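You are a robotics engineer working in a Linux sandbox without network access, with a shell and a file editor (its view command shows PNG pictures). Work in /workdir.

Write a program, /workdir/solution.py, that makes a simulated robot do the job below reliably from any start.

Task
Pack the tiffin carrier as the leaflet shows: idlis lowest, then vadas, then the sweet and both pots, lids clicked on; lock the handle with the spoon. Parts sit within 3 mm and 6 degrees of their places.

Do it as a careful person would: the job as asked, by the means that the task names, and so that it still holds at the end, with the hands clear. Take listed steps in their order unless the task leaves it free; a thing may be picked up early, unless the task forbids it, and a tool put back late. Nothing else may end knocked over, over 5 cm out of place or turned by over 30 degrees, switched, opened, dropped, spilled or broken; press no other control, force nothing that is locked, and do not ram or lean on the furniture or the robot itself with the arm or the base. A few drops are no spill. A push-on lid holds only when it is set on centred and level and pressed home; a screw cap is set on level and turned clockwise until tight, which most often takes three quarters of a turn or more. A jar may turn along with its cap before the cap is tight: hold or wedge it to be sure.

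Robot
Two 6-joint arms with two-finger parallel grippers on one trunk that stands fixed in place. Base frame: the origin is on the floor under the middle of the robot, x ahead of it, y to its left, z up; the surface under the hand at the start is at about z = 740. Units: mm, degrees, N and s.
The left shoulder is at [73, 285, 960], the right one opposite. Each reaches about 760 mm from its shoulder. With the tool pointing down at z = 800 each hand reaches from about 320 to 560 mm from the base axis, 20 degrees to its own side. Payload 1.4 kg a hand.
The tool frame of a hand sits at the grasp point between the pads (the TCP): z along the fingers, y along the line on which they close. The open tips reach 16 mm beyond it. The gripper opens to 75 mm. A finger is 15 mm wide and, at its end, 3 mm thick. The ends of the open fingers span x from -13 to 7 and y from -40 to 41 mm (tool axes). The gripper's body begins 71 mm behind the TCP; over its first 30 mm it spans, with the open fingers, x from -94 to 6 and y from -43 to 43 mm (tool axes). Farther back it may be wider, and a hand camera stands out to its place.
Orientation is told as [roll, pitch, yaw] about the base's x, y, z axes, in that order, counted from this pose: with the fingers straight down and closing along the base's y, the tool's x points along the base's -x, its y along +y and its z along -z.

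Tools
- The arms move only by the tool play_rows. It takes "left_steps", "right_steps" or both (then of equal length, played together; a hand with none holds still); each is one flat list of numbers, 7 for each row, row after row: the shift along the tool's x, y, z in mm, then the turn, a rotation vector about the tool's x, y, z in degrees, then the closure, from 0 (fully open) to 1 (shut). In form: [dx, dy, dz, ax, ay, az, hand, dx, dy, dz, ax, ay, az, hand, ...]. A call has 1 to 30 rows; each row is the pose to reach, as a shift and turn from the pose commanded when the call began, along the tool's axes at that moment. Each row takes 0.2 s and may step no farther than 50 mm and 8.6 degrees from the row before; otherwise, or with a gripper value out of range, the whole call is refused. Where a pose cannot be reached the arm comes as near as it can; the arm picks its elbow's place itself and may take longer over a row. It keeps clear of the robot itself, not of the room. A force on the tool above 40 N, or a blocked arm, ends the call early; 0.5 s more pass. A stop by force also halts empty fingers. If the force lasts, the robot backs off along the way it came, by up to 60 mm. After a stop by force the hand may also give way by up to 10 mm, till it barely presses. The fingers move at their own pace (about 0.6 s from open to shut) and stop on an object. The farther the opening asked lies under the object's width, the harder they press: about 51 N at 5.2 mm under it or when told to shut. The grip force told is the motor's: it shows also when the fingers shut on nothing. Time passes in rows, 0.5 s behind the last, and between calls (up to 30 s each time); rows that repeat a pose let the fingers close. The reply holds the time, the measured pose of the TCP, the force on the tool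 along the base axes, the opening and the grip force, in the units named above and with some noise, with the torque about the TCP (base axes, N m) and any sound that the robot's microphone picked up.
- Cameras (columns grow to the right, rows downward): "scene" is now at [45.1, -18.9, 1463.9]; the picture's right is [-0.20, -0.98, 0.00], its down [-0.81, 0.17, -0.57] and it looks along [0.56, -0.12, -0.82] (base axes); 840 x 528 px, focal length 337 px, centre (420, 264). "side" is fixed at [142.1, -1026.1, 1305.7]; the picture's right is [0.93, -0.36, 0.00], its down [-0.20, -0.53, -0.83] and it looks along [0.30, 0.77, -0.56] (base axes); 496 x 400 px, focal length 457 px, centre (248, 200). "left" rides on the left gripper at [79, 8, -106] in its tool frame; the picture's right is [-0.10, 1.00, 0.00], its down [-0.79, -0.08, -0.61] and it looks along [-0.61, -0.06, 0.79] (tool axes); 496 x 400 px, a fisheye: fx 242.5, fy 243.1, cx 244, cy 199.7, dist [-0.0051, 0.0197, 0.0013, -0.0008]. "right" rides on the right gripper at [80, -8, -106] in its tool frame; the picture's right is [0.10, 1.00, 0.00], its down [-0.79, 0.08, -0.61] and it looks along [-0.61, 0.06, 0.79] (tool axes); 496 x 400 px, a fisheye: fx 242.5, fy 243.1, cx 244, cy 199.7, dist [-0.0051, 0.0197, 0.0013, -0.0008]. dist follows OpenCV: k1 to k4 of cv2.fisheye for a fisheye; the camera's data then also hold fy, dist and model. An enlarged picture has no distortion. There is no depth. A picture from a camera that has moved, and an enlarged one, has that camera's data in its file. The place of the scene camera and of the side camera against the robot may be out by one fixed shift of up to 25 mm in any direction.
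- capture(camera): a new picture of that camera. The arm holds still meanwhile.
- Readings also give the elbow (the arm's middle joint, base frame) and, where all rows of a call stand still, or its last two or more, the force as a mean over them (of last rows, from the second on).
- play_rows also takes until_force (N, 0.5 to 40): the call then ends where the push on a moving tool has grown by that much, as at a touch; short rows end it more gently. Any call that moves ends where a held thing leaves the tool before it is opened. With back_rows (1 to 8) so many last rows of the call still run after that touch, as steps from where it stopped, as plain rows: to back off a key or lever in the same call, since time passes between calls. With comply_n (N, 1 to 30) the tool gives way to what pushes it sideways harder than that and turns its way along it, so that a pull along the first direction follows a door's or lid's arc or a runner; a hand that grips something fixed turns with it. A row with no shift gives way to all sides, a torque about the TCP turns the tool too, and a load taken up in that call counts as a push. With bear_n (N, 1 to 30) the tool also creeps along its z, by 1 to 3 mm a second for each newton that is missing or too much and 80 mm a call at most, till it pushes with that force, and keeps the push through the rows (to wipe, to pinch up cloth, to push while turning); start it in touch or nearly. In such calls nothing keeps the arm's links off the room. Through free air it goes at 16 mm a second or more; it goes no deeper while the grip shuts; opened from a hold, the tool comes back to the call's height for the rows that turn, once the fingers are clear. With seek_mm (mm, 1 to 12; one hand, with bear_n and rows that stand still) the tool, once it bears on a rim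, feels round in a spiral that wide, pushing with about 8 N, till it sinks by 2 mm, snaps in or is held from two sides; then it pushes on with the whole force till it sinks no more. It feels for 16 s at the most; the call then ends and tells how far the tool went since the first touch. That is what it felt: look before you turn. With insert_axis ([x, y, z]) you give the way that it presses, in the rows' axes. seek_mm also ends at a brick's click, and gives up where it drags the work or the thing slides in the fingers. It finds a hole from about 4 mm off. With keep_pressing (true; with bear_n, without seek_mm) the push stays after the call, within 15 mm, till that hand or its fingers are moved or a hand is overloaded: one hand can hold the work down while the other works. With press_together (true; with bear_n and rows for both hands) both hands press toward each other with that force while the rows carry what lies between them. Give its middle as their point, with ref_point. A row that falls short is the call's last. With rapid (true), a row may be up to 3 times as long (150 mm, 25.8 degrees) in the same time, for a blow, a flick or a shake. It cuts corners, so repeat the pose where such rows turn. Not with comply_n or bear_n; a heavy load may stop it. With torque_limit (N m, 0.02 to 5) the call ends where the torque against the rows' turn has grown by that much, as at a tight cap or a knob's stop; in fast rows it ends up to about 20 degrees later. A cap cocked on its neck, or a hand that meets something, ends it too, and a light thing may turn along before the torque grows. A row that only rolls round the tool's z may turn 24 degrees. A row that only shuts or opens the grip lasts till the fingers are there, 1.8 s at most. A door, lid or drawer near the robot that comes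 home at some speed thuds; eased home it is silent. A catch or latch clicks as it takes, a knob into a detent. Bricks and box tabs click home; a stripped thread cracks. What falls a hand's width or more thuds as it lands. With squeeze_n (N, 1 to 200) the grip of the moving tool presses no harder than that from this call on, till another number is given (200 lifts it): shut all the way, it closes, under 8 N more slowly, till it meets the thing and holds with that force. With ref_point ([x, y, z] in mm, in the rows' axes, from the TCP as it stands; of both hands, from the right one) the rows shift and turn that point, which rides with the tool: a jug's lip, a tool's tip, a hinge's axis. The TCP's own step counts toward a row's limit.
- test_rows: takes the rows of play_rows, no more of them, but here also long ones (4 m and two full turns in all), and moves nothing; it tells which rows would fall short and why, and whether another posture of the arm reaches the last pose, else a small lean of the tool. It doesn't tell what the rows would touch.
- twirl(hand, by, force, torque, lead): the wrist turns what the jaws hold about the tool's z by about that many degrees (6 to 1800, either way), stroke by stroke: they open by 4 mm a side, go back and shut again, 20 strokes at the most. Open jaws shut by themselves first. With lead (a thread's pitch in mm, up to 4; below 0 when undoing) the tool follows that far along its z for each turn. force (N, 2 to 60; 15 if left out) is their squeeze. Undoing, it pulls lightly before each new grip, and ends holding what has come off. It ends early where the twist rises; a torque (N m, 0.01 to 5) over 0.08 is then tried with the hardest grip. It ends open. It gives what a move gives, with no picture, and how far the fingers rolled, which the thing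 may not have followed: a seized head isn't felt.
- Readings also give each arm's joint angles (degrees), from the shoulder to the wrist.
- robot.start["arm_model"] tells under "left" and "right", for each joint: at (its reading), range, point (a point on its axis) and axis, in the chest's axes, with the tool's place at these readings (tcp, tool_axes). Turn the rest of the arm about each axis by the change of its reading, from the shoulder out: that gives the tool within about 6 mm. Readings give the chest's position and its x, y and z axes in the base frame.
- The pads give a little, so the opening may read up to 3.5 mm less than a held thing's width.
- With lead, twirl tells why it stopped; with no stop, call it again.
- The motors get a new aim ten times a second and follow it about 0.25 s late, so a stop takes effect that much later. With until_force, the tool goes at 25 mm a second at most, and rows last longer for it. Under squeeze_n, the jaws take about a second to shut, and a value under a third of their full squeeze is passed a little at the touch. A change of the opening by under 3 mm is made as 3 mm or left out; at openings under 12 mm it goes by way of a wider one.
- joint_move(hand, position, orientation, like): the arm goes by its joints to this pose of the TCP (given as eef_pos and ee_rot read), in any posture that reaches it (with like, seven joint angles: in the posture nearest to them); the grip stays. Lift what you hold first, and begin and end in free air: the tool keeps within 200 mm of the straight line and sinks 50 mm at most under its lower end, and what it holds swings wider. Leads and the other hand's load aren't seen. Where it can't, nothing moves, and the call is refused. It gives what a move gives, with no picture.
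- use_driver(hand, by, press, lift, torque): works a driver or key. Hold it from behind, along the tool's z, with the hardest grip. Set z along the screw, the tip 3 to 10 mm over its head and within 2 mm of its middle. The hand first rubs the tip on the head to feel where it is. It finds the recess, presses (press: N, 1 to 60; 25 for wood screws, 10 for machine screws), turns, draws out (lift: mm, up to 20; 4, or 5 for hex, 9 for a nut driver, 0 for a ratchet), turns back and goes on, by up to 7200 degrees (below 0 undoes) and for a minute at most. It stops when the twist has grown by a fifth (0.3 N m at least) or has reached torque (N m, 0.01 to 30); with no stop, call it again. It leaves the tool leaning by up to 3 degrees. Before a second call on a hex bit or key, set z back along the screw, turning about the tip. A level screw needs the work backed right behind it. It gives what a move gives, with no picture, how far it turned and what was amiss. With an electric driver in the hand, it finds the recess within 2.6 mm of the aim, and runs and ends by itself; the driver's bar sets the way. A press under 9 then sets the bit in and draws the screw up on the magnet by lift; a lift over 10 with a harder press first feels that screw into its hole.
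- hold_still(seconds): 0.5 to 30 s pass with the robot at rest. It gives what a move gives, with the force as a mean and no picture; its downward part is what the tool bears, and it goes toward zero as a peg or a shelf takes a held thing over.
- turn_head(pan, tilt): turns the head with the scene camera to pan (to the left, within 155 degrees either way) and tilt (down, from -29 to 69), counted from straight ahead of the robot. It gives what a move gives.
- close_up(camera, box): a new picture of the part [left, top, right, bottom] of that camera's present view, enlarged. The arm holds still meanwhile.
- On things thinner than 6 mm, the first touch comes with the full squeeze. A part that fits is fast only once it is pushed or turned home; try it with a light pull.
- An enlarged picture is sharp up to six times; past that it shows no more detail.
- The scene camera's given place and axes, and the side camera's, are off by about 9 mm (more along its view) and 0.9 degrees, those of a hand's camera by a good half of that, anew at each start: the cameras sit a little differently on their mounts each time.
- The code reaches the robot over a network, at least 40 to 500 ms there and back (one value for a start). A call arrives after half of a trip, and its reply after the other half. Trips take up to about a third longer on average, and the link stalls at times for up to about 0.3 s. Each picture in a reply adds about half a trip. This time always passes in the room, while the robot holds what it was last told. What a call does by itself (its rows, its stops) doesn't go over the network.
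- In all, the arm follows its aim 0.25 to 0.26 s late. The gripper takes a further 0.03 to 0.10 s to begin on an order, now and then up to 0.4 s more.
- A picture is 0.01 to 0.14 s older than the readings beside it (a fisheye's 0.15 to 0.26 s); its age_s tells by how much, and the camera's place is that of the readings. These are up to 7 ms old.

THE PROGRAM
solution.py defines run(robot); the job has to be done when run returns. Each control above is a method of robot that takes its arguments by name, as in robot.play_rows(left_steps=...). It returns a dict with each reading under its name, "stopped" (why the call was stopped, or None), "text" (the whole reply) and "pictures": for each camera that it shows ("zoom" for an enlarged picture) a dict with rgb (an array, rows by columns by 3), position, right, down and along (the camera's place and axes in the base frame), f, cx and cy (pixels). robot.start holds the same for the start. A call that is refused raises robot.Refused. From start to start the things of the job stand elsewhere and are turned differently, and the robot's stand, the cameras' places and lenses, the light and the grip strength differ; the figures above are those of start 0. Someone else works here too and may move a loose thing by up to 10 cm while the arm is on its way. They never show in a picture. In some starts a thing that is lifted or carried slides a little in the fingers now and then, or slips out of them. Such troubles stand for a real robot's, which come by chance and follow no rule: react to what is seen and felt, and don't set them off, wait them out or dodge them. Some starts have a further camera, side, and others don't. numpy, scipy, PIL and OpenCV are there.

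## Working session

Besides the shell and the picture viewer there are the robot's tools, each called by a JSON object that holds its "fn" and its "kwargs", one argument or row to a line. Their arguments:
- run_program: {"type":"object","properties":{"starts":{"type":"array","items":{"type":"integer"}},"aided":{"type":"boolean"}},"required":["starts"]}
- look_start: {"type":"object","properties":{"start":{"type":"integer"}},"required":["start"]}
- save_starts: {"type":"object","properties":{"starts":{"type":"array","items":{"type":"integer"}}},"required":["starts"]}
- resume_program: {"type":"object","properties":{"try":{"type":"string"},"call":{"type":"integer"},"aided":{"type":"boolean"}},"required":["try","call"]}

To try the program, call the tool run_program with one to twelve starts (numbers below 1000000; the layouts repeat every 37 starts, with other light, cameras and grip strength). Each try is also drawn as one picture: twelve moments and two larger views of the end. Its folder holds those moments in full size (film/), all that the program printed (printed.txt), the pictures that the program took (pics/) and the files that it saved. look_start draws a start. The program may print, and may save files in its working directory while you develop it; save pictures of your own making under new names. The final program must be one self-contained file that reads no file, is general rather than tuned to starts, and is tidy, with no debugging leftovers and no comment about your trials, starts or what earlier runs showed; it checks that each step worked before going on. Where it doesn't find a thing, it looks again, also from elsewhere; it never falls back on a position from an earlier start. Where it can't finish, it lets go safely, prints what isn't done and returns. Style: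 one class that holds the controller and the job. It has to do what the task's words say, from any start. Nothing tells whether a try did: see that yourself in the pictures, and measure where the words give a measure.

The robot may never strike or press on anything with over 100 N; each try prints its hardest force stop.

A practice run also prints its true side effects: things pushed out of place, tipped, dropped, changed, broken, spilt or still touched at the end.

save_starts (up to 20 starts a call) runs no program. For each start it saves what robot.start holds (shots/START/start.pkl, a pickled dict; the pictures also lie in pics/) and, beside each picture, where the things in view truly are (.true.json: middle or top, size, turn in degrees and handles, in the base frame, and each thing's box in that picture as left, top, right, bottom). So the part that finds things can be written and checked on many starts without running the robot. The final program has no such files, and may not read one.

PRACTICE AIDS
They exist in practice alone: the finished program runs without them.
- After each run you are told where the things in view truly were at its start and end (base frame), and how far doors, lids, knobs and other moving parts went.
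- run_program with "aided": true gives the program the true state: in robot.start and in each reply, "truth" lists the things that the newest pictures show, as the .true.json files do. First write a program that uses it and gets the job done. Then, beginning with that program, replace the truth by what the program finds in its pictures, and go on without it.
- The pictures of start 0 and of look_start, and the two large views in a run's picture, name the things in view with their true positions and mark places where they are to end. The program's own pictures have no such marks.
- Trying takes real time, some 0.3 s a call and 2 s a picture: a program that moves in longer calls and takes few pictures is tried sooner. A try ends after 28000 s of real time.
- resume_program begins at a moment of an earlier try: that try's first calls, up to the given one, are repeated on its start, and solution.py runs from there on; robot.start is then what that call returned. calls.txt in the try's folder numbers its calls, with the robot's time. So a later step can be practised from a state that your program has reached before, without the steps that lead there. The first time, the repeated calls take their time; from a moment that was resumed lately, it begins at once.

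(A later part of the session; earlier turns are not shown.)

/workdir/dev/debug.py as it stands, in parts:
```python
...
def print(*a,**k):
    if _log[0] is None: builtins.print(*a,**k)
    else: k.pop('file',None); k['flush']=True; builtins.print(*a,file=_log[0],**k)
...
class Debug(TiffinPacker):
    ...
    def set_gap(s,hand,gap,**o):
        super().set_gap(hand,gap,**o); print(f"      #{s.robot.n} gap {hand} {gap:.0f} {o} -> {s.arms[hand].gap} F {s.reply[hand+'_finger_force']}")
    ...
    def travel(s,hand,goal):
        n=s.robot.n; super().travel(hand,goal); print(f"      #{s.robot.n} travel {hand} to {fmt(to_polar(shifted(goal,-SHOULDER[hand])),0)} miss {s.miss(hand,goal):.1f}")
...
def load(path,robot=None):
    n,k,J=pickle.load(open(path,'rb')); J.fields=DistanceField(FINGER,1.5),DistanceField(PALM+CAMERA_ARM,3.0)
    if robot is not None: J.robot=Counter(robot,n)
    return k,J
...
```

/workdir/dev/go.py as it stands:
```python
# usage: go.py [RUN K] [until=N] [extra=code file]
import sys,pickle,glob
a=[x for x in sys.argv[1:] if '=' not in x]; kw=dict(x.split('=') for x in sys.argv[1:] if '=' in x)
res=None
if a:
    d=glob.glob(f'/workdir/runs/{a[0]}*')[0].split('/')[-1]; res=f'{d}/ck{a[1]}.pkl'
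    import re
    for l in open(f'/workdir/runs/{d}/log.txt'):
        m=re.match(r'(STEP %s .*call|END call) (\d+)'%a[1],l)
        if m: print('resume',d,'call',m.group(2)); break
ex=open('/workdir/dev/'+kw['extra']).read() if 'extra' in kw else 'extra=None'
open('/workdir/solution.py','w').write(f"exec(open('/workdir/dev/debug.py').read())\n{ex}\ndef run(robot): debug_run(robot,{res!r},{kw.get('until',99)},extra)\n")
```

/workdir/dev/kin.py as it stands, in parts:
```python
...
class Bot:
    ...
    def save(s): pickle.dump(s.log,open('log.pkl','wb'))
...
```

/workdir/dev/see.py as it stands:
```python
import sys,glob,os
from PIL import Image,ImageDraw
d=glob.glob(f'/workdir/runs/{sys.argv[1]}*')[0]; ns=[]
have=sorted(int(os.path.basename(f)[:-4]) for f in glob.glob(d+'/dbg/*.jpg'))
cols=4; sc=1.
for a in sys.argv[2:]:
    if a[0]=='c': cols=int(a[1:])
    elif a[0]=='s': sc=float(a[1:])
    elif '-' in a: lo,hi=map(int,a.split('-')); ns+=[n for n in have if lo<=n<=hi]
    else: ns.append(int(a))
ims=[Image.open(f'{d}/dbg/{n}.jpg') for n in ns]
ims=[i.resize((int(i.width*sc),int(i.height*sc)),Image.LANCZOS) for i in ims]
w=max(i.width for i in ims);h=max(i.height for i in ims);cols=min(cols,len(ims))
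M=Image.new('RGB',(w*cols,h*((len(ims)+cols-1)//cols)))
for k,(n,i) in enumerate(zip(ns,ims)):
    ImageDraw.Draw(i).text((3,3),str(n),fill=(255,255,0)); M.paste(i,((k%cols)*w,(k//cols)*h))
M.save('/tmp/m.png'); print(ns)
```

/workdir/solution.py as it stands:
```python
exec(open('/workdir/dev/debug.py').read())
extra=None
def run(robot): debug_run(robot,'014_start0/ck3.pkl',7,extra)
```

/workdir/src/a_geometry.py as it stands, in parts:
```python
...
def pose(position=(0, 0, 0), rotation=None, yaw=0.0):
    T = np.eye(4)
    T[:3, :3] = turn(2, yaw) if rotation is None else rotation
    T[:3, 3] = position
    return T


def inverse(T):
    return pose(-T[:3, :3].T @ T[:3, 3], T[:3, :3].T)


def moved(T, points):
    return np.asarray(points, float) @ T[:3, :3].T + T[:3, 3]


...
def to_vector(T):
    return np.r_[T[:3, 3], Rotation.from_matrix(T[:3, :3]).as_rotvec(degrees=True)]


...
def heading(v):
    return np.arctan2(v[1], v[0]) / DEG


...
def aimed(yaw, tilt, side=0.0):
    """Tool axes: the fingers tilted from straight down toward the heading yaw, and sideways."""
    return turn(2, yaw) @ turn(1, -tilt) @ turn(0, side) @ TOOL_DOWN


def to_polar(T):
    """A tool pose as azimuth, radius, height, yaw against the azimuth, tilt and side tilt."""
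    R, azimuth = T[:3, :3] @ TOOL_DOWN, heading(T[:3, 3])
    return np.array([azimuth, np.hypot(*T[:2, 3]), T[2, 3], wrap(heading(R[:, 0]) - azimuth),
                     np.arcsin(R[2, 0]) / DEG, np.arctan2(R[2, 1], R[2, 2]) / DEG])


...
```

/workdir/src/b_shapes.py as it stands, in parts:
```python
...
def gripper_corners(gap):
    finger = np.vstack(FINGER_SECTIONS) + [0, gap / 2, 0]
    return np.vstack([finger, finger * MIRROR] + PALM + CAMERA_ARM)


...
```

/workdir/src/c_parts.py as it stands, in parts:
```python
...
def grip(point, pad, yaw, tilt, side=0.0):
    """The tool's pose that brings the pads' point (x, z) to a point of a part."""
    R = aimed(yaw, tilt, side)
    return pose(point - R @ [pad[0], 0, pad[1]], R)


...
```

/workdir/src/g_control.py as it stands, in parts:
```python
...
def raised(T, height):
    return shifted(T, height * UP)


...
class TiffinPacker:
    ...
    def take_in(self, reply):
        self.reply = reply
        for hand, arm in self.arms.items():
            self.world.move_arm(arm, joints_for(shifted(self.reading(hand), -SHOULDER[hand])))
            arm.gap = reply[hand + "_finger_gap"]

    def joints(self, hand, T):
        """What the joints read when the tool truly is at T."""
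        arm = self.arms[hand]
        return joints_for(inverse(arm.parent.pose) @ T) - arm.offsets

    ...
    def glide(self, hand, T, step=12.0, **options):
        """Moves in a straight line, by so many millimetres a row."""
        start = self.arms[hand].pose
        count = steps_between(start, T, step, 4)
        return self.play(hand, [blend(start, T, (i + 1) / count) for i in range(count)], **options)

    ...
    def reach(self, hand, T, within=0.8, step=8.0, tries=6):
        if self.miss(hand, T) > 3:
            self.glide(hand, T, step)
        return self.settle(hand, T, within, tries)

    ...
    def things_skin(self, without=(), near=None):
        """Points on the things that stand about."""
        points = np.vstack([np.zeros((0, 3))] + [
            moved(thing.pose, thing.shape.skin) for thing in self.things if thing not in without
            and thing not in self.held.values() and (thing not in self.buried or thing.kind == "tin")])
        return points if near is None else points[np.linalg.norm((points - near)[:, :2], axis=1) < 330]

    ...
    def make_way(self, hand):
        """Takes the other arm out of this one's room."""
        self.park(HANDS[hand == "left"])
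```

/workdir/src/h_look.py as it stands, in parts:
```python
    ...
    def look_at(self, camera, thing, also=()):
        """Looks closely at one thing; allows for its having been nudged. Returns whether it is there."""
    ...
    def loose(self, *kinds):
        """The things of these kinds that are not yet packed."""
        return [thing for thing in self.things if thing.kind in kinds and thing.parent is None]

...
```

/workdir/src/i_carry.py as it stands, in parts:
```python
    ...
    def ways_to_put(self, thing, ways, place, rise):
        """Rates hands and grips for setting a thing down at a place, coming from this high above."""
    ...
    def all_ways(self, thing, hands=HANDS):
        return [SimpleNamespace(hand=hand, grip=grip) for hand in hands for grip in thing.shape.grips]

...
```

```bash
cd /workdir; cut -c1-150 runs/015_start0/log.txt; head -3 runs/015_start0/calls.txt; python dev/see.py 015 100-300 s0.6 c6
```

```text
STEP 3 the tin for the idlis call 105 t 0 real 0 cpu 2
  #105 TAKE tin1 right tilt 42 side 0 room 31/17 at [596 -10 740]
      #107 travel right to [24 577 -134 -31 42 -0] miss 12.1
      #108 gap right 26 {} -> 25.6 F 0.0
      #113 settle right 11.3>0.7 in 4 off [0.6 0.1 0.3] F [-1.5 -0.6 -0.1]
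      ~114 r tin1 ok  sc 0.70 sh 0.89 su 7 ch [3.3 -1.4 1.9 -0.5 0.1 0.2] prior [2.4 2.1 2.4 0.4 0.3 0.3]
      ~115 r tin1 ok  sc 0.73 sh 0.88 su 2 ch [0.1 0.2 0.2 -0.1 0.1 0.0] prior [0.4 0.6 0.4 0.2 0.2 0.2]
      #117 settle right 1.9>1.4 in 1 off [-0.1 1.0 1.0] F [0.2 -1.4 -0.1]
      ~118 r tin1 ok  sc 0.50 sh 0.83 su 6 ch [1.4 -0.9 0.4 0.0 -0.1 0.2] prior [0.8 0.9 1.0 0.2 0.2 0.2]
      #125 settle right 1.1>2.8 in 6 off [-0.4 1.3 2.4] F [-1.2 -1.0 -0.3]
      #126 gap right 0 {'squeeze_n': 40.0} -> 3.8 F 51.1
      ~128 r tin1 REJ sc 0.39 sh 0.90 su 3 ch [-0.0 -0.5 1.5 -0.6 -0.8 0.4] prior [1.3 1.4 1.1 1.5 1.5 1.5]
      ~128 r tin1 ok  sc 0.55 sh 0.72 su 3 ch [-2.1 0.4 3.3 -1.5 0.8 0.7] prior [5.2 5.2 3.2 4.3 4.3 5.2]
  #128 taken True in hand off [-3.3 0.1 6.4 -1.6 0.8 0.5]
      #130 travel right to [19 396 24 61 41 -2] miss 4.8
      #133 settle right 2.3>1.3 in 2 off [-0.6 0.1 1.2] F [0.0 -0.9 -1.1]
      ~134 r tin1 REJ sc 0.37 sh 0.87 su 3 ch [0.9 0.8 -1.0 0.5 -0.7 -1.6] prior [1.9 3.7 1.0 0.5 0.9 2.5]
      ~134 r frame0 ok  sc 0.80 sh 0.47 su 1 ch [0.9 1.2 -0.5 0.0 0.0 -0.1] prior [2.1 2.8 1.2 0.3 0.3 0.6]
      ~135 r tin1 REJ sc 0.38 sh 0.87 su 2 ch [0.5 -0.3 -0.8 0.4 -0.6 -1.1] prior [1.9 3.7 1.0 0.5 0.9 2.5]
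      ~135 r frame0 ok  sc 0.83 sh 0.74 su 1 ch [-0.0 0.3 0.2 0.0 0.0 0.3] prior [0.5 0.6 0.8 0.2 0.1 0.4]
      #139 settle right 1.7>0.6 in 4 off [0.1 -0.4 -0.1] F [1.6 -0.5 -1.5]
      #142 settle right 2.2>1.0 in 2 off [-0.5 -0.1 -0.8] F [-1.2 0.0 -1.3]
      ~143 r tin1 REJ sc 0.38 sh 0.87 su 3 ch [1.3 1.2 -1.0 0.5 -0.8 -1.7] prior [1.9 3.7 1.0 0.5 0.9 2.5]
      ~143 r frame0 ok  sc 0.74 sh 0.48 su 0 ch [0.1 0.2 -0.2 -0.0 0.0 -0.0] prior [0.9 1.1 0.7 0.2 0.1 0.3]
      ~144 r tin1 REJ sc 0.38 sh 0.87 su 2 ch [0.6 0.2 -0.8 0.4 -0.6 -1.4] prior [1.9 3.7 1.0 0.5 0.9 2.5]
      ~144 r frame0 ok  sc 0.80 sh 0.75 su 0 ch [0.1 0.3 0.2 0.0 0.0 0.1] prior [0.3 0.4 0.5 0.1 0.1 0.2]
      #145 settle right 1.8>0.7 in 1 off [-0.3 0.1 -0.5] F [1.9 0.6 -1.2]
      #149 settle right 16.3>14.8 in 3 off [-0.3 0.5 -14.7] F [0.2 -2.0 10.8]
      ~150 r tin1 REJ sc 0.11 sh 0.79 su 3 ch [-0.9 -0.5 1.6 -0.9 1.4 0.2] prior [1.9 3.7 1.0 0.5 0.9 2.5]
      ~150 r frame0 ok  sc 0.70 sh 0.49 su 2 ch [-0.1 -0.8 -0.7 -0.1 -0.0 0.1] prior [1.0 1.2 0.7 0.2 0.1 0.2]
      ~151 r tin1 REJ sc 0.13 sh 0.75 su 4 ch [-1.1 -1.4 1.6 -1.0 1.5 0.6] prior [1.9 3.7 1.0 0.5 0.9 2.5]
      ~151 r frame0 ok  sc 0.79 sh 0.71 su 3 ch [-0.5 -0.5 -0.4 -0.0 0.0 0.0] prior [0.3 0.4 0.4 0.1 0.1 0.2]
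      #157 settle right 15.7>6.6 in 6 off [-2.2 -1.7 -5.9] F [1.0 -1.7 11.9]
      ~158 r tin1 REJ sc 0.14 sh 0.65 su 5 ch [1.1 -1.2 -2.0 0.9 -1.8 2.0] prior [1.9 3.7 1.0 0.5 0.9 2.5]
      ~158 r frame0 ok  sc 0.75 sh 0.49 su 4 ch [0.4 0.1 -0.9 -0.0 -0.1 0.0] prior [0.7 0.9 0.6 0.2 0.1 0.2]
      ~159 r tin1 REJ sc 0.15 sh 0.80 su 4 ch [0.8 -1.4 -1.5 0.5 -1.4 2.2] prior [1.9 3.7 1.0 0.5 0.9 2.5]
      ~159 r frame0 ok  sc 0.80 sh 0.73 su 4 ch [-0.2 -0.6 0.0 -0.0 0.0 -0.0] prior [0.3 0.4 0.4 0.1 0.1 0.2]
      #165 settle right 7.0>19.5 in 6 off [5.4 -0.4 18.6] F [-0.6 0.0 -1.3]
      ~166 r tin1 REJ sc 0.06 sh 0.87 su 0 ch [0.0 0.1 -0.4 0.3 -0.3 -0.1] prior [1.9 3.7 1.0 0.5 0.9 2.5]
      ~166 r frame0 REJ sc 0.41 sh 0.47 su 18 ch [2.8 -4.3 -1.6 -0.6 -0.5 0.0] prior [0.9 1.1 0.7 0.2 0.1 0.2]
      ~167 r tin1 REJ sc 0.07 sh 0.87 su 0 ch [0.3 0.3 -0.2 0.2 -0.2 -0.3] prior [1.9 3.7 1.0 0.5 0.9 2.5]
      ~167 r frame0 REJ sc 0.29 sh 0.65 su 10 ch [2.0 -3.1 -0.8 -0.4 -0.3 -0.0] prior [0.9 1.1 0.7 0.2 0.1 0.2]
      #173 settle right 19.7>2.1 in 6 off [0.5 0.9 1.8] F [-1.3 1.0 -1.3]
      #175 settle right 3.0>1.1 in 1 off [0.9 0.5 -0.4] F [-0.2 -0.1 -1.6]
      ~176 r tin1 REJ sc 0.20 sh 0.81 su 11 ch [-2.1 -2.9 0.2 -0.1 0.1 3.0] prior [1.9 3.7 1.0 0.5 0.9 2.5]
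      ~176 r frame0 ok  sc 0.56 sh 0.52 su 3 ch [2.0 -0.6 -0.6 -0.1 -0.3 -0.1] prior [1.3 1.6 0.9 0.2 0.2 0.2]
      ~177 r tin1 REJ sc 0.08 sh 0.85 su 0 ch [-0.6 0.1 -0.1 0.1 0.0 -0.8] prior [1.9 3.7 1.0 0.5 0.9 2.5]
      ~177 r frame0 ok  sc 0.43 sh 0.75 su 0 ch [0.1 -0.0 -0.0 -0.0 -0.0 0.0] prior [0.4 0.4 0.4 0.1 0.1 0.2]
      #178 settle right 1.6>0.4 in 1 off [0.3 -0.1 0.1] F [-1.4 0.8 -1.0]
      ~181 r tin1 REJ sc 0.30 sh 0.58 su 6 ch [-2.4 -3.3 1.7 -1.0 1.8 -0.0] prior [1.9 3.7 1.0 0.5 0.9 2.5]
      ~181 r frame0 ok  sc 0.48 sh 0.30 su 7 ch [2.3 0.2 -1.0 -0.1 -0.2 -0.1] prior [1.2 1.6 1.0 0.3 0.2 0.2]
      ~182 r tin1 REJ sc 0.27 sh 0.69 su 5 ch [-2.2 -3.7 1.6 -1.1 1.6 1.2] prior [1.9 3.7 1.0 0.5 0.9 2.5]
      ~182 r frame0 ok  sc 0.62 sh 0.29 su 12 ch [1.2 0.4 0.9 0.0 -0.0 -0.0] prior [0.4 0.5 0.5 0.2 0.1 0.2]
      #185 settle right 3.3>0.5 in 3 off [-0.1 0.3 0.3] F [-0.3 0.9 -1.6]
      ~186 r tin1 REJ sc 0.29 sh 0.59 su 5 ch [-2.0 -2.0 1.8 -0.9 1.7 0.1] prior [1.9 3.7 1.0 0.5 0.9 2.5]
      ~186 r frame0 ok  sc 0.58 sh 0.30 su 16 ch [1.0 0.1 -0.5 -0.0 -0.1 -0.0] prior [0.4 0.6 0.4 0.2 0.1 0.2]
      ~187 r tin1 REJ sc 0.24 sh 0.69 su 5 ch [-1.5 -1.6 1.8 -1.1 1.7 0.0] prior [1.9 3.7 1.0 0.5 0.9 2.5]
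      ~187 r frame0 ok  sc 0.55 sh 0.28 su 8 ch [0.3 0.2 -0.0 0.0 -0.0 0.1] prior [0.3 0.4 0.3 0.2 0.1 0.2]
      #188 settle right 2.0>0.6 in 1 off [-0.4 -0.3 -0.2] F [1.0 1.0 -0.5]
      ~189 r tin1 REJ sc 0.30 sh 0.61 su 4 ch [-1.7 -1.9 1.6 -0.9 1.6 0.5] prior [1.9 3.7 1.0 0.5 0.9 2.5]
      ~189 r frame0 ok  sc 0.60 sh 0.30 su 8 ch [0.4 0.1 -0.1 0.0 0.0 0.0] prior [0.4 0.5 0.4 0.2 0.1 0.2]
      ~190 r tin1 REJ sc 0.26 sh 0.68 su 5 ch [-1.8 -2.1 1.7 -1.0 1.7 -0.0] prior [1.9 3.7 1.0 0.5 0.9 2.5]
      ~190 r frame0 ok  sc 0.56 sh 0.28 su 7 ch [0.4 0.2 0.0 0.0 -0.0 0.0] prior [0.2 0.3 0.3 0.2 0.1 0.2]
      #196 settle right 2.0>1.2 in 6 off [0.9 0.7 0.2] F [0.1 0.7 -0.4]
   #197 NOTE seat 5.35
      #198 gap right 18 {} -> 18.0 F 0.1
      #202 travel right to [21 360 -98 -24 2 10] miss 3.9
      ~203 r tin1 ok  sc 0.85 sh 0.87 su 11 ch [7.6 0.7 -3.7 -0.2 -0.7 -0.9] prior [2.7 4.2 2.5 1.6 1.8 2.7]
      ~203 r frame0 ok  sc 0.43 sh 0.53 su 8 ch [3.9 1.7 -1.2 -0.0 -0.3 -1.1] prior [1.7 1.9 0.9 0.2 0.2 0.8]
   #203 NOTE tin in frame [0.30 0.40 5.38 -0.26 0.18 0.45]
   TRUE in frame: frame[0.0 0.0 93.0]y0t0 tin[0.0 0.0 30.0]y0t0
STEP 4 one idli call 203 t 322 real 137 cpu 12
  #203 TAKE idli0 left tilt 26 side 8 room 15/2 at [377 -1 744]
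      #205 travel right to [-81 235 47 -4 11 2] miss 3.1
      #207 travel left to [-44 433 -158 -6 26 8] miss 2.6
      #208 gap left 64 {} -> 64.4 F 0.1
      ~209 l idli0 ok  sc 0.47 sh 0.92 su 1 ch [0.8 -2.5 1.5 -0.3 -0.3 0.0] prior [3.9 3.5 2.4 0.5 0.5 2.5]
      ~210 l idli0 ok  sc 0.50 sh 0.94 su 1 ch [-0.4 0.0 0.5 -0.0 -0.1 -0.1] prior [1.5 0.2 1.4 0.4 0.4 2.2]
      #212 settle left 3.3>0.8 in 1 off [-0.5 0.1 -0.7] F [0.8 0.9 0.6]
      ~213 l idli0 ok  sc 0.66 sh 0.97 su 6 ch [0.9 -0.7 1.1 -0.0 -0.3 -0.0] prior [1.5 0.5 1.4 0.4 0.4 2.0]
      #215 settle left 1.3>0.7 in 1 off [-0.4 0.3 -0.5] F [-0.2 0.2 0.9]
      #216 gap left 0 {'squeeze_n': 3.5} -> 44.6 F 9.4
      ~218 l idli0 ok  sc 0.64 sh 0.72 su 2 ch [-0.7 -0.1 -0.6 -0.5 -1.3 -0.1] prior [1.8 1.1 1.4 1.5 1.5 2.4]
  #218 taken True in hand off [0.9 -0.1 1.1 -0.5 -1.4 -0.1]
Traceback (most recent call last):
  File "<string>", line 93, in debug_run
  File "/tmp/all_0.py", line 1662, in attempt
    step()
    ~~~~^^
  File "/tmp/all_0.py", line 1629, in put_cake
    hand = self.set_in(cake, start, ("left",))
  File "/tmp/all_0.py", line 1561, in set_in
    self.travel(hand, raised(self.tool_for(hand, place()), 62))
    ~~~~~~~~~~~^^^^^^^^^^^^^^^^^^^^^^^^^^^^^^^^^^^^^^^^^^^^^^^^
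  File "<string>", line 53, in travel
  File "/tmp/all_0.py", line 1068, in travel
    raise Trouble(f"no clear way for the {hand} arm")
<run_path>.Trouble: no clear way for the left arm

1 6.3 s play_rows
2 8.6 s play_rows
3 13.0 s play_rows
[114, 115, 118, 128, 134, 135, 143, 144, 150, 151, 158, 159, 166, 167, 176, 177, 181, 182, 186, 187, 189, 190, 203, 209, 210, 213, 218]
```

View /tmp/m.png

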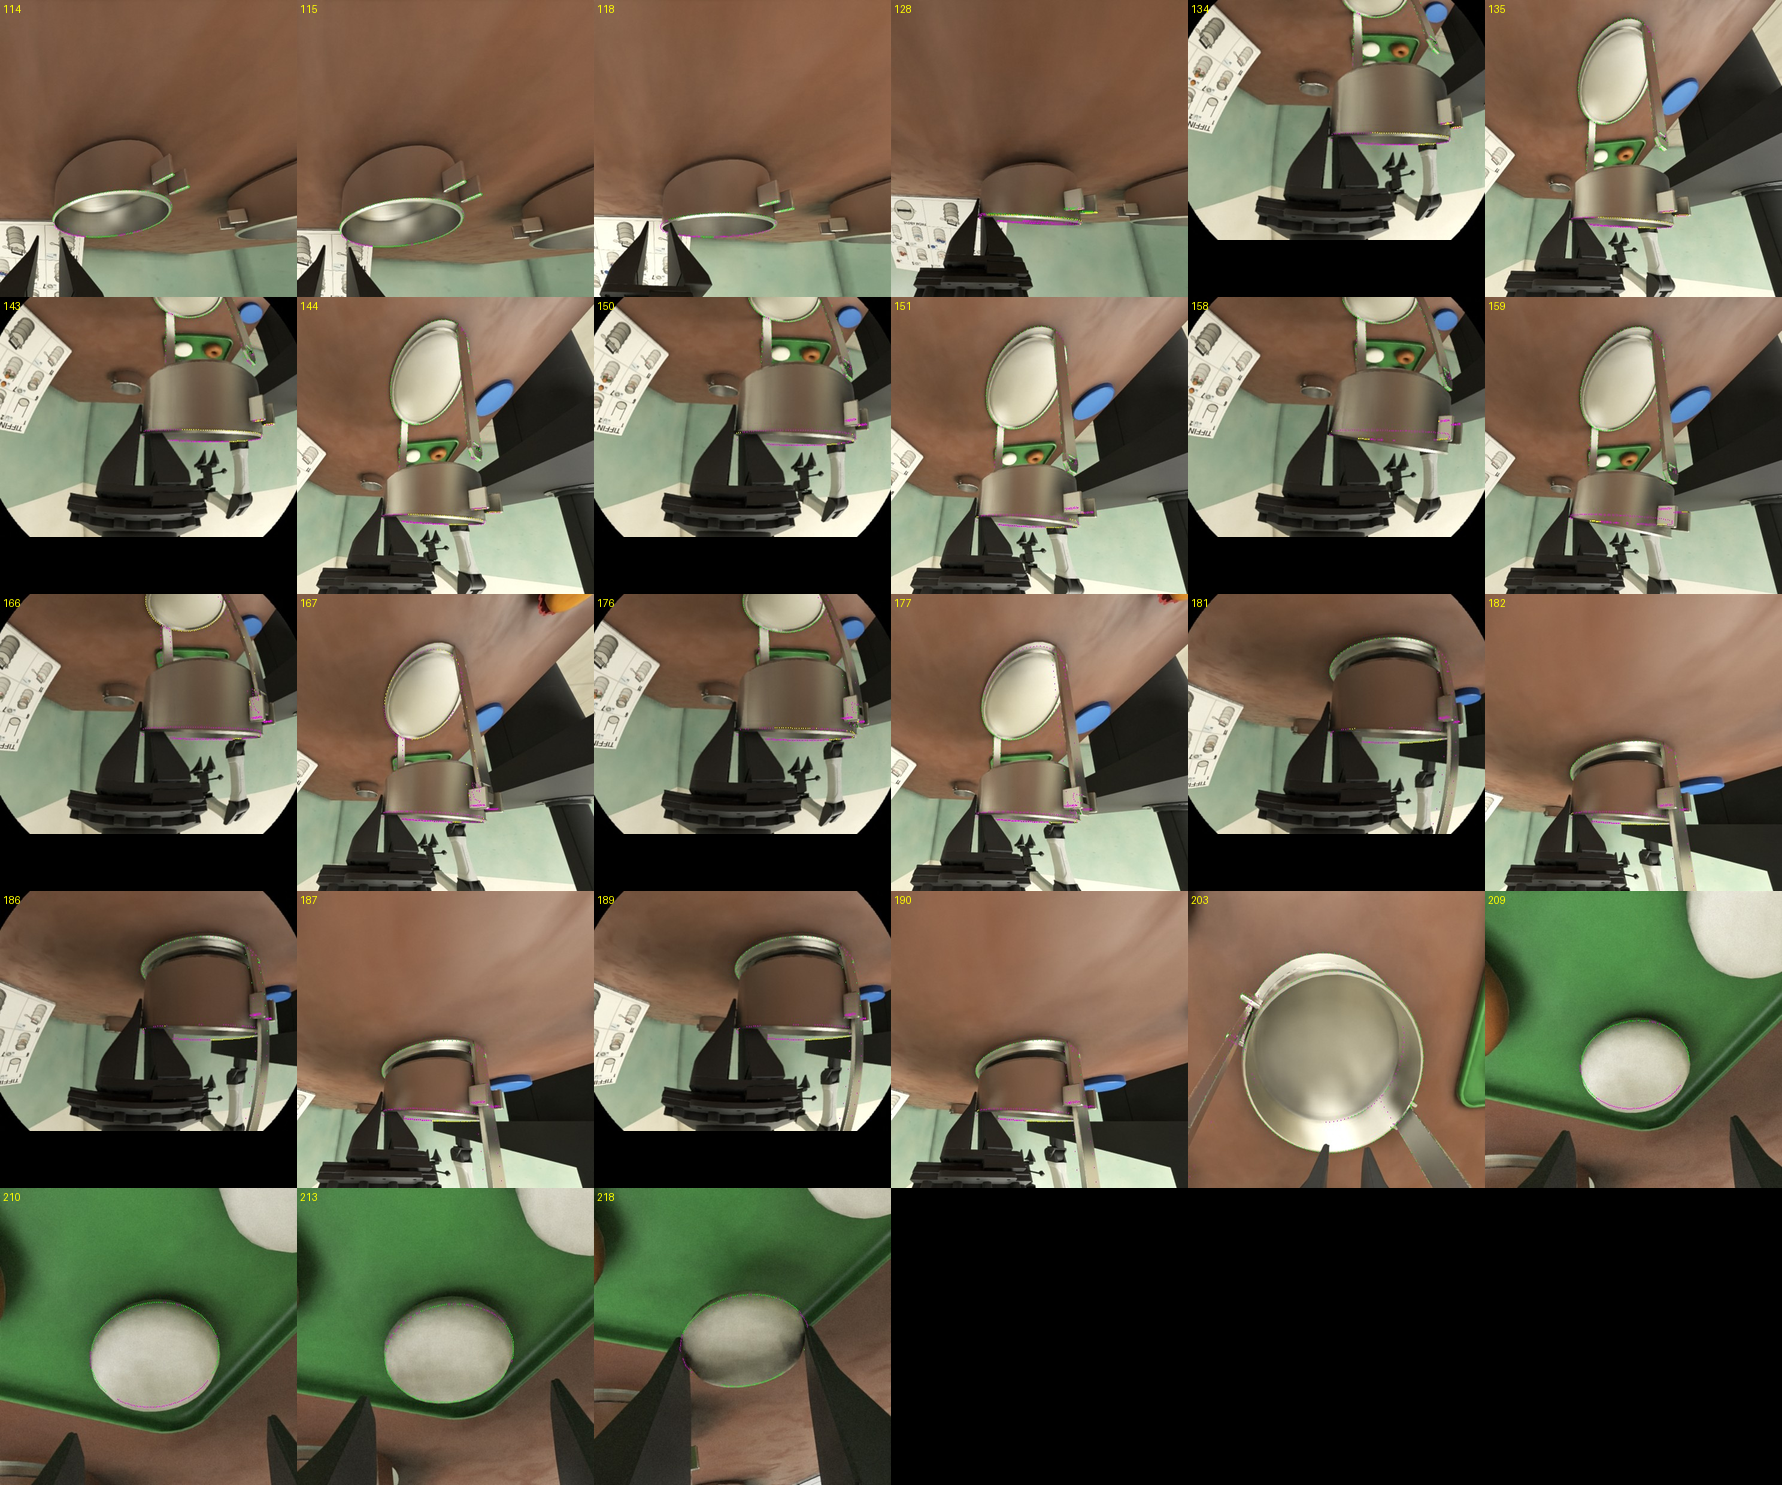

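```bash
cd /workdir; cat > dev/x1.py <<'EOF'
def extra(J):
    h='left'; arm=J.arms[h]; R=J.robot
    def still(n=1):
        for _ in range(n):
            J.take_in(R.hold_still(seconds=0.5)); print('       hold',arm.gap,J.reply[h+'_finger_force'])
    J.make_way(h)
    for thing,seq in ((J.loose('idli')[1],(1,2,3,3.5,5,2,2)),(J.loose('vada')[2],(2,3.5,2)),(J.loose('idli')[2],(45,))):
        g=grip(11*UP,(2,13.5),0,10); T=pose(thing.position,yaw=0)@g
        if thing.kind=='vada': T=pose(thing.position,yaw=45)@g
        else: T=pose(thing.position,yaw=-45)@g
        J.travel(h,raised(T,45)); J.set_gap(h,64,squeeze_n=200); J.look_at(h,thing)
        T[:3,3]=thing.position+T[:3,:3]@inverse(g)[:3,3]*-1
        J.reach(h,raised(T,20)); J.look_at(h,thing); T[:3,3]=thing.position+T[:3,:3]@inverse(g)[:3,3]*-1
        J.reach(h,T,step=4)
        for k,f in enumerate(seq):
            J.set_gap(h,0,squeeze_n=f); still(2)
            if k==0: print(J.reply['text']); J.look_at(h,thing)
            J.set_gap(h,54)
        J.look_at(h,thing)
        J.glide(h,raised(T,60))
    # touch test
    for tilt,xy in ((0,(450,230)),(35,(470,220))):
        T=pose((*xy,TABLE+25),aimed(0,tilt)); J.set_gap(h,0,squeeze_n=10); J.travel(h,raised(T,50)); J.reach(h,T)
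        for k in range(2):
            J.glide(h,raised(T,-30),step=1.5,until_force=4)
            print('touch',tilt,'lowest',moved(arm.pose,gripper_corners(0))[:,2].min()-TABLE,J.reply[h+'_wrist_force'])
            J.reach(h,T,within=2)
        J.glide(h,raised(T,50))
EOF
python dev/go.py 014 3 until=3 extra=x1.py
```

```text
resume 014_start0 call 105
```

{"fn": "resume_program", "kwargs": {
  "try": "014_start0",
  "call": 105,
  "aided": true
}}

```text
start 0: the program ran to its end; ended at 378 s after 120 calls; force stops 0; side effects: tiffin idli0 broken; picture: runs/016_start0/film.png
truly, at the start (base frame, mm): tiffin frame middle [496.0, -198.0, 833.0], turned 89.0 degrees; tiffin tin middle [595.0, -13.0, 766.0], turned -27.0 degrees; tiffin tin middle [592.0, -367.0, 766.0], turned 97.0 degrees; tiffin tin middle [566.0, 191.0, 766.0], turned -54.0 degrees; idli middle [366.0, 153.0, 755.0], turned -85.0 degrees; vada middle [288.0, 146.0, 754.0], turned -85.0 degrees; idli middle [372.0, 75.0, 755.0], turned -85.0 degrees; vada middle [294.0, 69.0, 754.0], turned -85.0 degrees; idli middle [378.0, -3.0, 755.0], turned -85.0 degrees; vada middle [301.0, -9.0, 754.0], turned -85.0 degrees; chutney pot middle [264.0, -421.0, 755.0], turned -159.0 degrees; chutney pot middle [476.0, -341.0, 755.0], turned 57.0 degrees; laddoo sweet middle [379.0, -215.0, 758.0], turned -168.0 degrees; tiffin lid middle [652.0, -545.0, 752.0], turned 178.0 degrees; carrying handle middle [407.0, -504.0, 765.0], turned 135.0 degrees; tiffin spoon middle [298.0, -566.0, 754.0], turned -90.0 degrees
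truly, at the end (base frame, mm): tiffin frame middle [382.0, -161.0, 833.0], turned 59.0 degrees; tiffin tin middle [595.0, -13.0, 766.0], turned -27.0 degrees; tiffin tin middle [592.0, -367.0, 766.0], turned 97.0 degrees; tiffin tin middle [566.0, 191.0, 766.0], turned -54.0 degrees; idli middle [366.0, 151.0, 755.0], turned -82.0 degrees; vada middle [287.0, 147.0, 754.0], turned -85.0 degrees; idli middle [371.0, 74.0, 755.0], turned -85.0 degrees; vada middle [294.0, 69.0, 754.0], turned -85.0 degrees; idli middle [378.0, -3.0, 755.0], turned -85.0 degrees; vada middle [301.0, -9.0, 754.0], turned -85.0 degrees; chutney pot middle [264.0, -421.0, 755.0], turned -159.0 degrees; chutney pot middle [476.0, -341.0, 755.0], turned 57.0 degrees; laddoo sweet middle [282.0, -262.0, 758.0], turned -139.0 degrees; tiffin lid middle [652.0, -545.0, 752.0], turned 178.0 degrees; carrying handle middle [407.0, -504.0, 765.0], turned 135.0 degrees; tiffin spoon middle [298.0, -566.0, 754.0], turned -90.0 degrees
```

```bash
cd /workdir; cut -c1-150 runs/016_start0/log.txt;  python dev/see.py 016 100-300 s0.6 c6
```

```text
END call 105 t 0 real 0
      #107 travel right to [-81 233 48 -5 11 1] miss 5.4
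      #109 travel left to [-36 382 -146 -9 10 0] miss 1.8
      #110 gap left 64 {'squeeze_n': 200} -> 64.4 F 0.1
      ~111 l idli1 ok  sc 0.77 sh 1.00 su 1 ch [0.2 -2.4 0.6 -0.3 -0.1 -0.0] prior [3.0 3.1 1.9 0.5 0.4 2.5]
      #115 settle left 3.1>0.4 in 3 off [0.4 -0.0 0.1] F [0.1 -0.8 -0.4]
      ~116 l idli1 ok  sc 0.73 sh 0.87 su 8 ch [-1.2 -1.0 1.0 -0.1 -0.2 0.0] prior [1.0 1.0 1.7 0.4 0.4 2.2]
      #122 settle left 2.7>0.4 in 5 off [-0.4 0.0 -0.0] F [-1.0 0.5 0.8]
      #123 gap left 0 {'squeeze_n': 1} -> 46.8 F 1.7
       hold 46.8 1.5
       hold 46.8 1.8
time: 236.5
left_eef_pos: [371.5, 73.2, 771.7]
left_ee_rot: [-0.2, -8.6, -43.0]
left_wrist_force: [-0.4, 0.1, -0.5]
left_mean force: [-0.3, -0.05, -0.03]
left_ft_torque: [0.03, 0.02, 0.0]
left_finger_gap: 46.8
left_finger_force: 1.8
left_joint angles: [36.3, 39.6, 0.0, 100.1, 31.8, 88.8, -6.6]
left_elbow: [212.1, 189.1, 1163.9]
right_eef_pos: [82.5, -545.1, 1018.0]
right_ee_rot: [0.2, -16.3, -85.0]
right_wrist_force: [1.1, -0.5, 0.3]
right_mean force: [0.2, -0.11, 0.19]
right_ft_torque: [0.0, 0.03, 0.0]
right_finger_gap: 18.6
right_finger_force: 0.0
right_joint angles: [-84.8, -10.4, 0.0, 104.7, 69.4, 89.8, 0.1]
right_elbow: [58.1, -272.0, 1220.0]
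chest position: [0.1, 0.0, 960.0]
chest axes: [[1.0, 0.0, 0.0], [0.0, 1.0, 0.0], [0.0, 0.0, 1.0]]
head pan, tilt: [-15.0, 55.0]
      ~126 l idli1 ok  sc 0.52 sh 0.88 su 2 ch [0.1 -0.8 0.5 -0.1 -0.1 -0.2] prior [1.0 1.0 1.6 0.4 0.4 1.9]
      #127 gap left 54 {} -> 53.8 F 0.0
      #128 gap left 0 {'squeeze_n': 2} -> 45.6 F 4.2
       hold 45.6 4.4
       hold 45.6 4.4
      #131 gap left 54 {} -> 53.6 F 0.0
      #132 gap left 0 {'squeeze_n': 3} -> 44.6 F 8.7
       hold 45.0 6.1
       hold 45.0 6.6
      #135 gap left 54 {} -> 54.0 F 0.1
      #136 gap left 0 {'squeeze_n': 3.5} -> 45.4 F 5.6
       hold 45.4 4.9
       hold 45.4 4.7
      #139 gap left 54 {} -> 54.4 F 0.1
      #140 gap left 0 {'squeeze_n': 5} -> 46.0 F 3.1
       hold 46.0 3.8
       hold 46.0 3.5
      #143 gap left 54 {} -> 54.0 F 0.0
      #144 gap left 0 {'squeeze_n': 2} -> 45.8 F 3.3
       hold 45.8 3.8
       hold 45.8 3.4
      #147 gap left 54 {} -> 54.0 F 0.1
      #148 gap left 0 {'squeeze_n': 2} -> 44.8 F 8.2
       hold 44.4 8.3
       hold 45.2 6.0
      #151 gap left 54 {} -> 54.0 F 0.0
      ~152 l idli1 ok  sc 0.56 sh 0.89 su 0 ch [-0.0 0.1 -0.1 0.1 0.0 -0.1] prior [0.7 0.8 1.2 0.4 0.4 1.8]
      #154 travel left to [-34 272 -146 79 10 0] miss 1.6
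      #155 gap left 64 {'squeeze_n': 200} -> 64.0 F 0.0
      ~156 l vada2 ok  sc 0.82 sh 1.00 su 1 ch [-0.1 1.5 0.1 0.2 -0.1 -0.4] prior [2.1 1.8 1.3 0.4 0.5 2.5]
      #163 settle left 2.1>1.0 in 6 off [-0.0 -0.7 0.6] F [0.4 -0.9 -0.8]
      ~164 l vada2 ok  sc 0.84 sh 1.00 su 1 ch [0.1 0.3 0.1 0.0 -0.1 -0.1] prior [1.1 0.8 1.2 0.4 0.4 2.1]
      #166 settle left 2.0>0.8 in 1 off [-0.7 -0.3 -0.3] F [-1.2 0.1 0.5]
      #167 gap left 0 {'squeeze_n': 2} -> 46.8 F 2.7
       hold 46.8 1.5
       hold 46.8 2.2
time: 294.7
left_eef_pos: [289.4, 148.2, 770.2]
left_ee_rot: [1.1, -10.3, 46.5]
left_wrist_force: [0.5, -0.1, -1.0]
left_mean force: [-0.04, -0.08, -0.1]
left_ft_torque: [-0.02, 0.0, 0.01]
left_finger_gap: 46.8
left_finger_force: 2.2
left_joint angles: [30.9, 21.0, 0.0, 132.0, 25.8, 100.3, 77.4]
left_elbow: [158.1, 241.0, 1206.9]
right_eef_pos: [82.4, -544.6, 1017.9]
right_ee_rot: [0.2, -16.2, -85.0]
right_wrist_force: [0.0, -0.5, -0.3]
right_mean force: [0.18, 0.2, 0.13]
right_ft_torque: [-0.03, 0.02, -0.02]
right_finger_gap: 18.6
right_finger_force: 0.1
right_joint angles: [-84.9, -10.5, 0.0, 104.9, 69.4, 89.8, 0.1]
right_elbow: [58.1, -272.0, 1220.0]
chest position: [0.1, 0.0, 960.0]
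chest axes: [[1.0, 0.0, 0.0], [0.0, 1.0, 0.0], [0.0, 0.0, 1.0]]
head pan, tilt: [-15.0, 55.0]
      ~170 l vada2 ok  sc 0.63 sh 0.92 su 2 ch [-0.8 0.5 -0.8 0.2 0.0 0.2] prior [1.0 0.7 1.1 0.4 0.4 1.8]
      #171 gap left 54 {} -> 53.6 F 0.1
      #172 gap left 0 {'squeeze_n': 3.5} -> 45.6 F 4.6
       hold 45.6 4.8
       hold 45.6 4.7
      #175 gap left 54 {} -> 53.6 F 0.1
      #176 gap left 0 {'squeeze_n': 2} -> 46.8 F 1.0
       hold 46.8 1.4
       hold 46.8 1.5
      #179 gap left 54 {} -> 54.0 F 0.1
      ~180 l vada2 ok  sc 0.76 sh 1.00 su 0 ch [0.1 -0.1 -0.1 0.0 -0.1 0.0] prior [0.6 0.5 0.9 0.4 0.4 1.7]
      #182 travel left to [-26 336 -146 -19 10 0] miss 1.9
      #183 gap left 64 {'squeeze_n': 200} -> 64.0 F 0.1
      ~184 l idli2 ok  sc 0.75 sh 0.73 su 1 ch [1.3 0.9 0.0 0.1 -0.1 0.6] prior [1.7 1.4 1.2 0.4 0.4 2.4]
      #188 settle left 2.0>0.6 in 3 off [0.2 0.2 0.4] F [0.2 -0.2 0.4]
      ~189 l idli2 ok  sc 0.75 sh 0.94 su 1 ch [0.8 -0.4 0.5 -0.1 -0.1 -0.1] prior [0.9 0.7 1.0 0.4 0.4 2.0]
      #192 settle left 1.5>0.6 in 2 off [0.2 0.1 0.5] F [-1.3 0.4 0.4]
      #193 gap left 0 {'squeeze_n': 45} -> 37.6 F 37.6
       hold 34.4 34.9
       hold 34.4 35.6
time: 328.6
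left_eef_pos: [365.7, 153.1, 770.5]
left_ee_rot: [-0.2, -8.4, -42.9]
left_wrist_force: [0.3, -0.6, 1.5]
left_mean force: [0.28, -0.4, 0.27]
left_ft_torque: [-0.01, 0.01, 0.01]
left_finger_gap: 34.4
left_finger_force: 35.6
left_joint angles: [26.5, 32.0, 0.0, 113.8, 26.2, 87.5, -16.3]
left_elbow: [203.2, 229.1, 1184.1]
right_eef_pos: [82.3, -544.5, 1017.9]
right_ee_rot: [0.2, -16.2, -85.0]
right_wrist_force: [0.0, -0.2, -0.4]
right_mean force: [0.15, -0.27, -0.06]
right_ft_torque: [0.01, 0.0, -0.01]
right_finger_gap: 18.6
right_finger_force: 0.0
right_joint angles: [-84.9, -10.5, 0.0, 104.9, 69.4, 89.8, 0.0]
right_elbow: [58.1, -272.0, 1220.0]
chest position: [0.1, 0.0, 960.0]
chest axes: [[1.0, 0.0, 0.0], [0.0, 1.0, 0.0], [0.0, 0.0, 1.0]]
head pan, tilt: [-15.0, 55.0]
      ~196 l idli2 REJ sc 0.21 sh 0.76 su 2 ch [0.7 -0.5 0.5 -0.1 -0.1 -0.1] prior [0.8 0.7 0.9 0.4 0.4 1.8]
      ~196 l idli2 REJ sc 0.23 sh 0.51 su 1 ch [-1.3 -3.8 -0.2 0.0 0.1 0.4] prior [7.0 7.0 1.0 0.4 0.4 7.2]
      #197 gap left 54 {} -> 54.4 F 0.0
      ~198 l idli2 REJ sc 0.30 sh 0.86 su 0 ch [2.5 0.9 0.1 -0.0 0.0 -0.1] prior [7.0 7.0 1.0 0.4 0.4 7.2]
      ~198 l idli2 REJ sc 0.30 sh 0.86 su 0 ch [2.5 0.9 0.1 -0.0 0.0 -0.2] prior [9.9 9.9 1.0 0.4 0.4 10.1]
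      #200 gap left 0 {'squeeze_n': 10} -> 0.0 F 39.6
      #201 travel left to [-10 396 -145 10 0 0] miss 0.9
      #204 settle left 2.1>0.6 in 2 off [0.6 0.0 -0.2] F [0.9 0.3 -0.3]
   #205 STOPPED play_rows: stopped in row 11 (left hand): the force on the tool changed by as much as was asked; the commanded pose now lies on the ro
touch 0 lowest -1.1233114698876534 [1.2, 0.2, 0.9]
      #207 settle left 7.5>1.4 in 1 off [1.0 -0.1 0.9] F [2.2 0.1 -0.8]
   #208 STOPPED play_rows: stopped in row 12 (left hand): the force on the tool changed by as much as was asked; the commanded pose now lies on the ro
touch 0 lowest -1.0705831368218242 [0.7, 0.3, 1.5]
      #210 settle left 4.3>0.9 in 1 off [0.5 0.1 0.7] F [0.8 0.1 -0.9]
      #212 gap left 0 {'squeeze_n': 10} -> 0.0 F 39.5
      #213 travel left to [-11 418 -145 11 35 0] miss 1.2
      #216 settle left 3.7>0.7 in 2 off [0.6 0.2 0.3] F [0.0 -0.9 0.6]
   #217 STOPPED play_rows: stopped in row 9 (left hand): the force on the tool changed by as much as was asked; the commanded pose now lies on the row
touch 35 lowest -1.1848991799591886 [0.0, 0.1, -0.8]
      #220 settle left 5.8>0.8 in 2 off [-0.6 -0.3 0.2] F [-0.1 -0.2 -0.3]
   #221 STOPPED play_rows: stopped in row 13 (left hand): the force on the tool changed by as much as was asked; the commanded pose now lies on the ro
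touch 35 lowest -1.3513128053220953 [-0.6, 0.0, 1.3]
      #224 settle left 4.9>0.3 in 2 off [-0.0 0.1 0.1] F [-0.5 -0.3 -1.3]
[111, 116, 126, 152, 156, 164, 170, 180, 184, 189, 196, 198]
```

```bash
cd /workdir; cat > /tmp/a.py <<'EOF'
exec(open('/workdir/dev/debug.py').read())
k,J=load('runs/015_start0/ckfail.pkl')
h='left'; t=J.held[h]; tin=J.tins[-1]
print(tin.position,heading(tin.pose[:,0]),J.arms[h].errors[:6],to_vector(J.arms[h].parent.local))
pts=J.things_skin([t],tin.position)
for spot in ((-12.6,15,2.5),(12.6,15,2.5),BACK):
  W=J.ways_to_put(t,J.all_ways(t,('left',)),tin.pose@pose(spot),65)
  for w in sorted(W,key=lambda w:-w.put_room)[:6]:
    T=w.place@w.grip; print(spot[0],f'{w.put_room:.1f}',to_polar(inverse(tin.pose)@T)[3:]+[heading((inverse(tin.pose)@T)[:3,3]),0,0],J.joints(h,T),J.joints(h,raised(T,65))[2])
EOF
python /tmp/a.py; python dev/see.py 016 111 116 126 152 164 170 196 198 s0.8
```

```text
[ 381.52 -164.91  741.48] -120.82103508269067 [ 0.63  0.24 -0.03 -1.21 -1.11  2.35] [ 50.76 300.7  956.55   0.31  -0.75   0.02]
-12.6 2.3 [79.97 31.94  8.01] [-57.45  63.63  58.09  30.38  16.4  -16.81] 52.10190151794174
-12.6 2.3 [79.97 25.95  8.01] [-56.91  72.07  39.38  46.47  14.67 -16.96] 25.64108294701764
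-12.6 2.1 [89.98 25.96  4.01] [-56.23  72.76  37.63  48.41  14.48 -25.5 ] 20.594304716895824
-12.6 2.0 [89.98 31.94  4.01] [-57.08  64.31  56.31  32.69  17.17 -25.26] 49.91112187992457
-12.6 1.1 [79.97 37.92  8.02] [-58.01  58.57  70.77  16.9   18.16 -16.47] 66.67484288412307
-12.6 0.5 [89.98 37.92  4.01] [-57.96  59.3   68.78  19.67  19.92 -24.73] 64.42749825749534
12.6 5.4 [89.98 31.94 -7.99] [-55.84  61.89  62.17  24.5    5.42 -23.35] 56.82669281991017
12.6 5.2 [79.97 37.92 -7.98] [-55.17  57.51  73.74  11.09   0.85 -13.62] 69.98581606610063
12.6 4.5 [89.98 25.96 -7.99] [-55.03  68.53  47.    38.54   2.87 -23.78] 38.07288431975114
12.6 2.9 [79.97 25.95 -3.99] [-55.53  70.64  42.4   41.83   2.44 -15.31] 31.15944994820151
12.6 2.8 [79.97 31.94 -3.99] [-56.02  62.81  59.98  26.25   4.01 -15.1 ] 54.28309124419632
12.6 2.5 [79.97 37.92 -3.98] [-56.54  58.01  72.27  12.94   5.61 -14.73] 68.3285070810506
0.0 5.6 [89.98 43.9   0.01] [-58.11  58.63  73.69   8.06  18.47 -22.76] 70.53593625644973
0.0 5.5 [79.98 43.9   4.02] [-57.78  58.11  75.1    5.97  15.5  -15.  ] 72.08142861430649
0.0 4.4 [89.98 37.92  0.01] [-57.25  62.29  63.07  20.67  15.81 -23.67] 58.38630623548908
0.0 4.0 [99.99 37.92 -3.99] [-57.34  62.35  62.9   21.5   17.93 -31.82] 58.19457427061919
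0.0 4.0 [79.97 37.92  4.02] [-57.24  61.9   64.11  19.08  13.83 -15.56] 59.58739785821148
0.0 2.4 [69.97 37.92  8.02] [-57.25  61.15  66.08  16.68  11.83  -7.49] 61.835501900597784
[111, 116, 126, 152, 164, 170, 196, 198]
```

View /tmp/m.png

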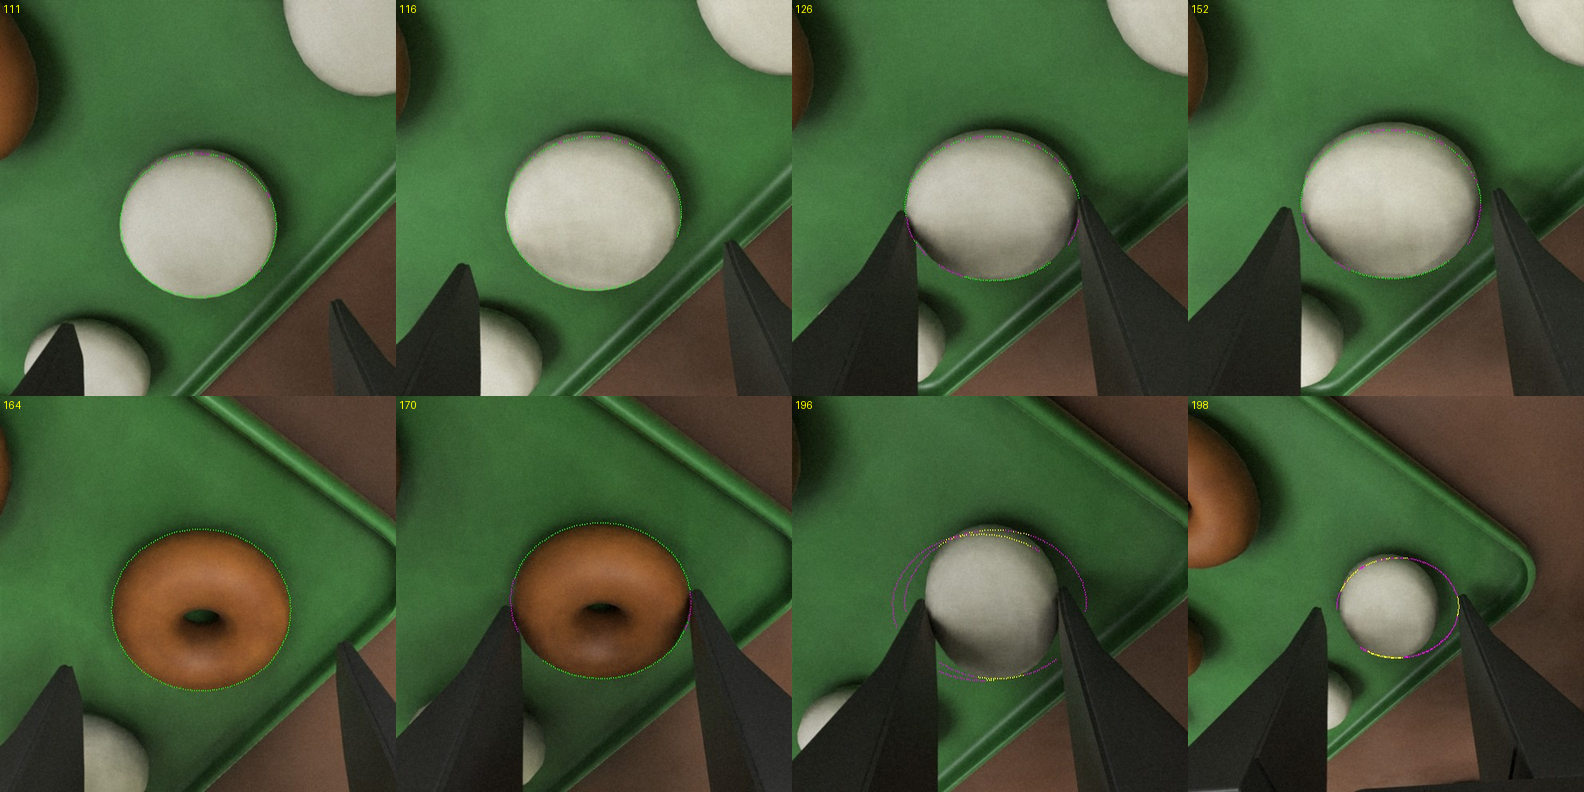

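```bash
cd /workdir; ls runs/015_start0/pics | head -8; cat runs/015_start0/pics/$(ls runs/015_start0/pics | grep json | head -1); python - <<'EOF'
from PIL import Image
import glob
fs=sorted(glob.glob('/workdir/runs/015_start0/pics/*.png')); print([f.split('/')[-1] for f in fs])
a=Image.open(fs[5]).crop((130,260,400,440)).resize((1080,720),Image.LANCZOS); b=Image.open(fs[17]).crop((100,210,370,390)).resize((1080,720),Image.LANCZOS)
M=Image.new('RGB',(2160,720)); M.paste(a,(0,0)); M.paste(b,(1080,0)); M.resize((1728,576),Image.LANCZOS).save('/tmp/m.png')
EOF
```

```text
128_zoom.json
128_zoom.png
138_zoom.json
138_zoom.png
139_zoom.json
139_zoom.png
142_zoom.json
142_zoom.png
{"position": [258.2, -158.1, 1053.4], "right": [0.4166, 0.9069, 0.064], "down": [0.4623, -0.2719, 0.844], "along": [0.7828, -0.322, -0.5325], "f": 265.5, "cx": 150.5, "cy": 374.8, "age_s": 0.238}['128_zoom.png', '138_zoom.png', '139_zoom.png', '142_zoom.png', '153_zoom.png', '160_right.png', '161_zoom.png', '170_right.png', '171_zoom.png', '177_right.png', '178_zoom.png', '186_right.png', '187_zoom.png', '194_right.png', '195_zoom.png', '205_right.png', '206_zoom.png', '210_right.png', '211_zoom.png', '216_right.png', '217_zoom.png', '219_right.png', '220_zoom.png', '234_zoom.png', '241_zoom.png', '242_zoom.png', '245_zoom.png', '251_zoom.png']
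```

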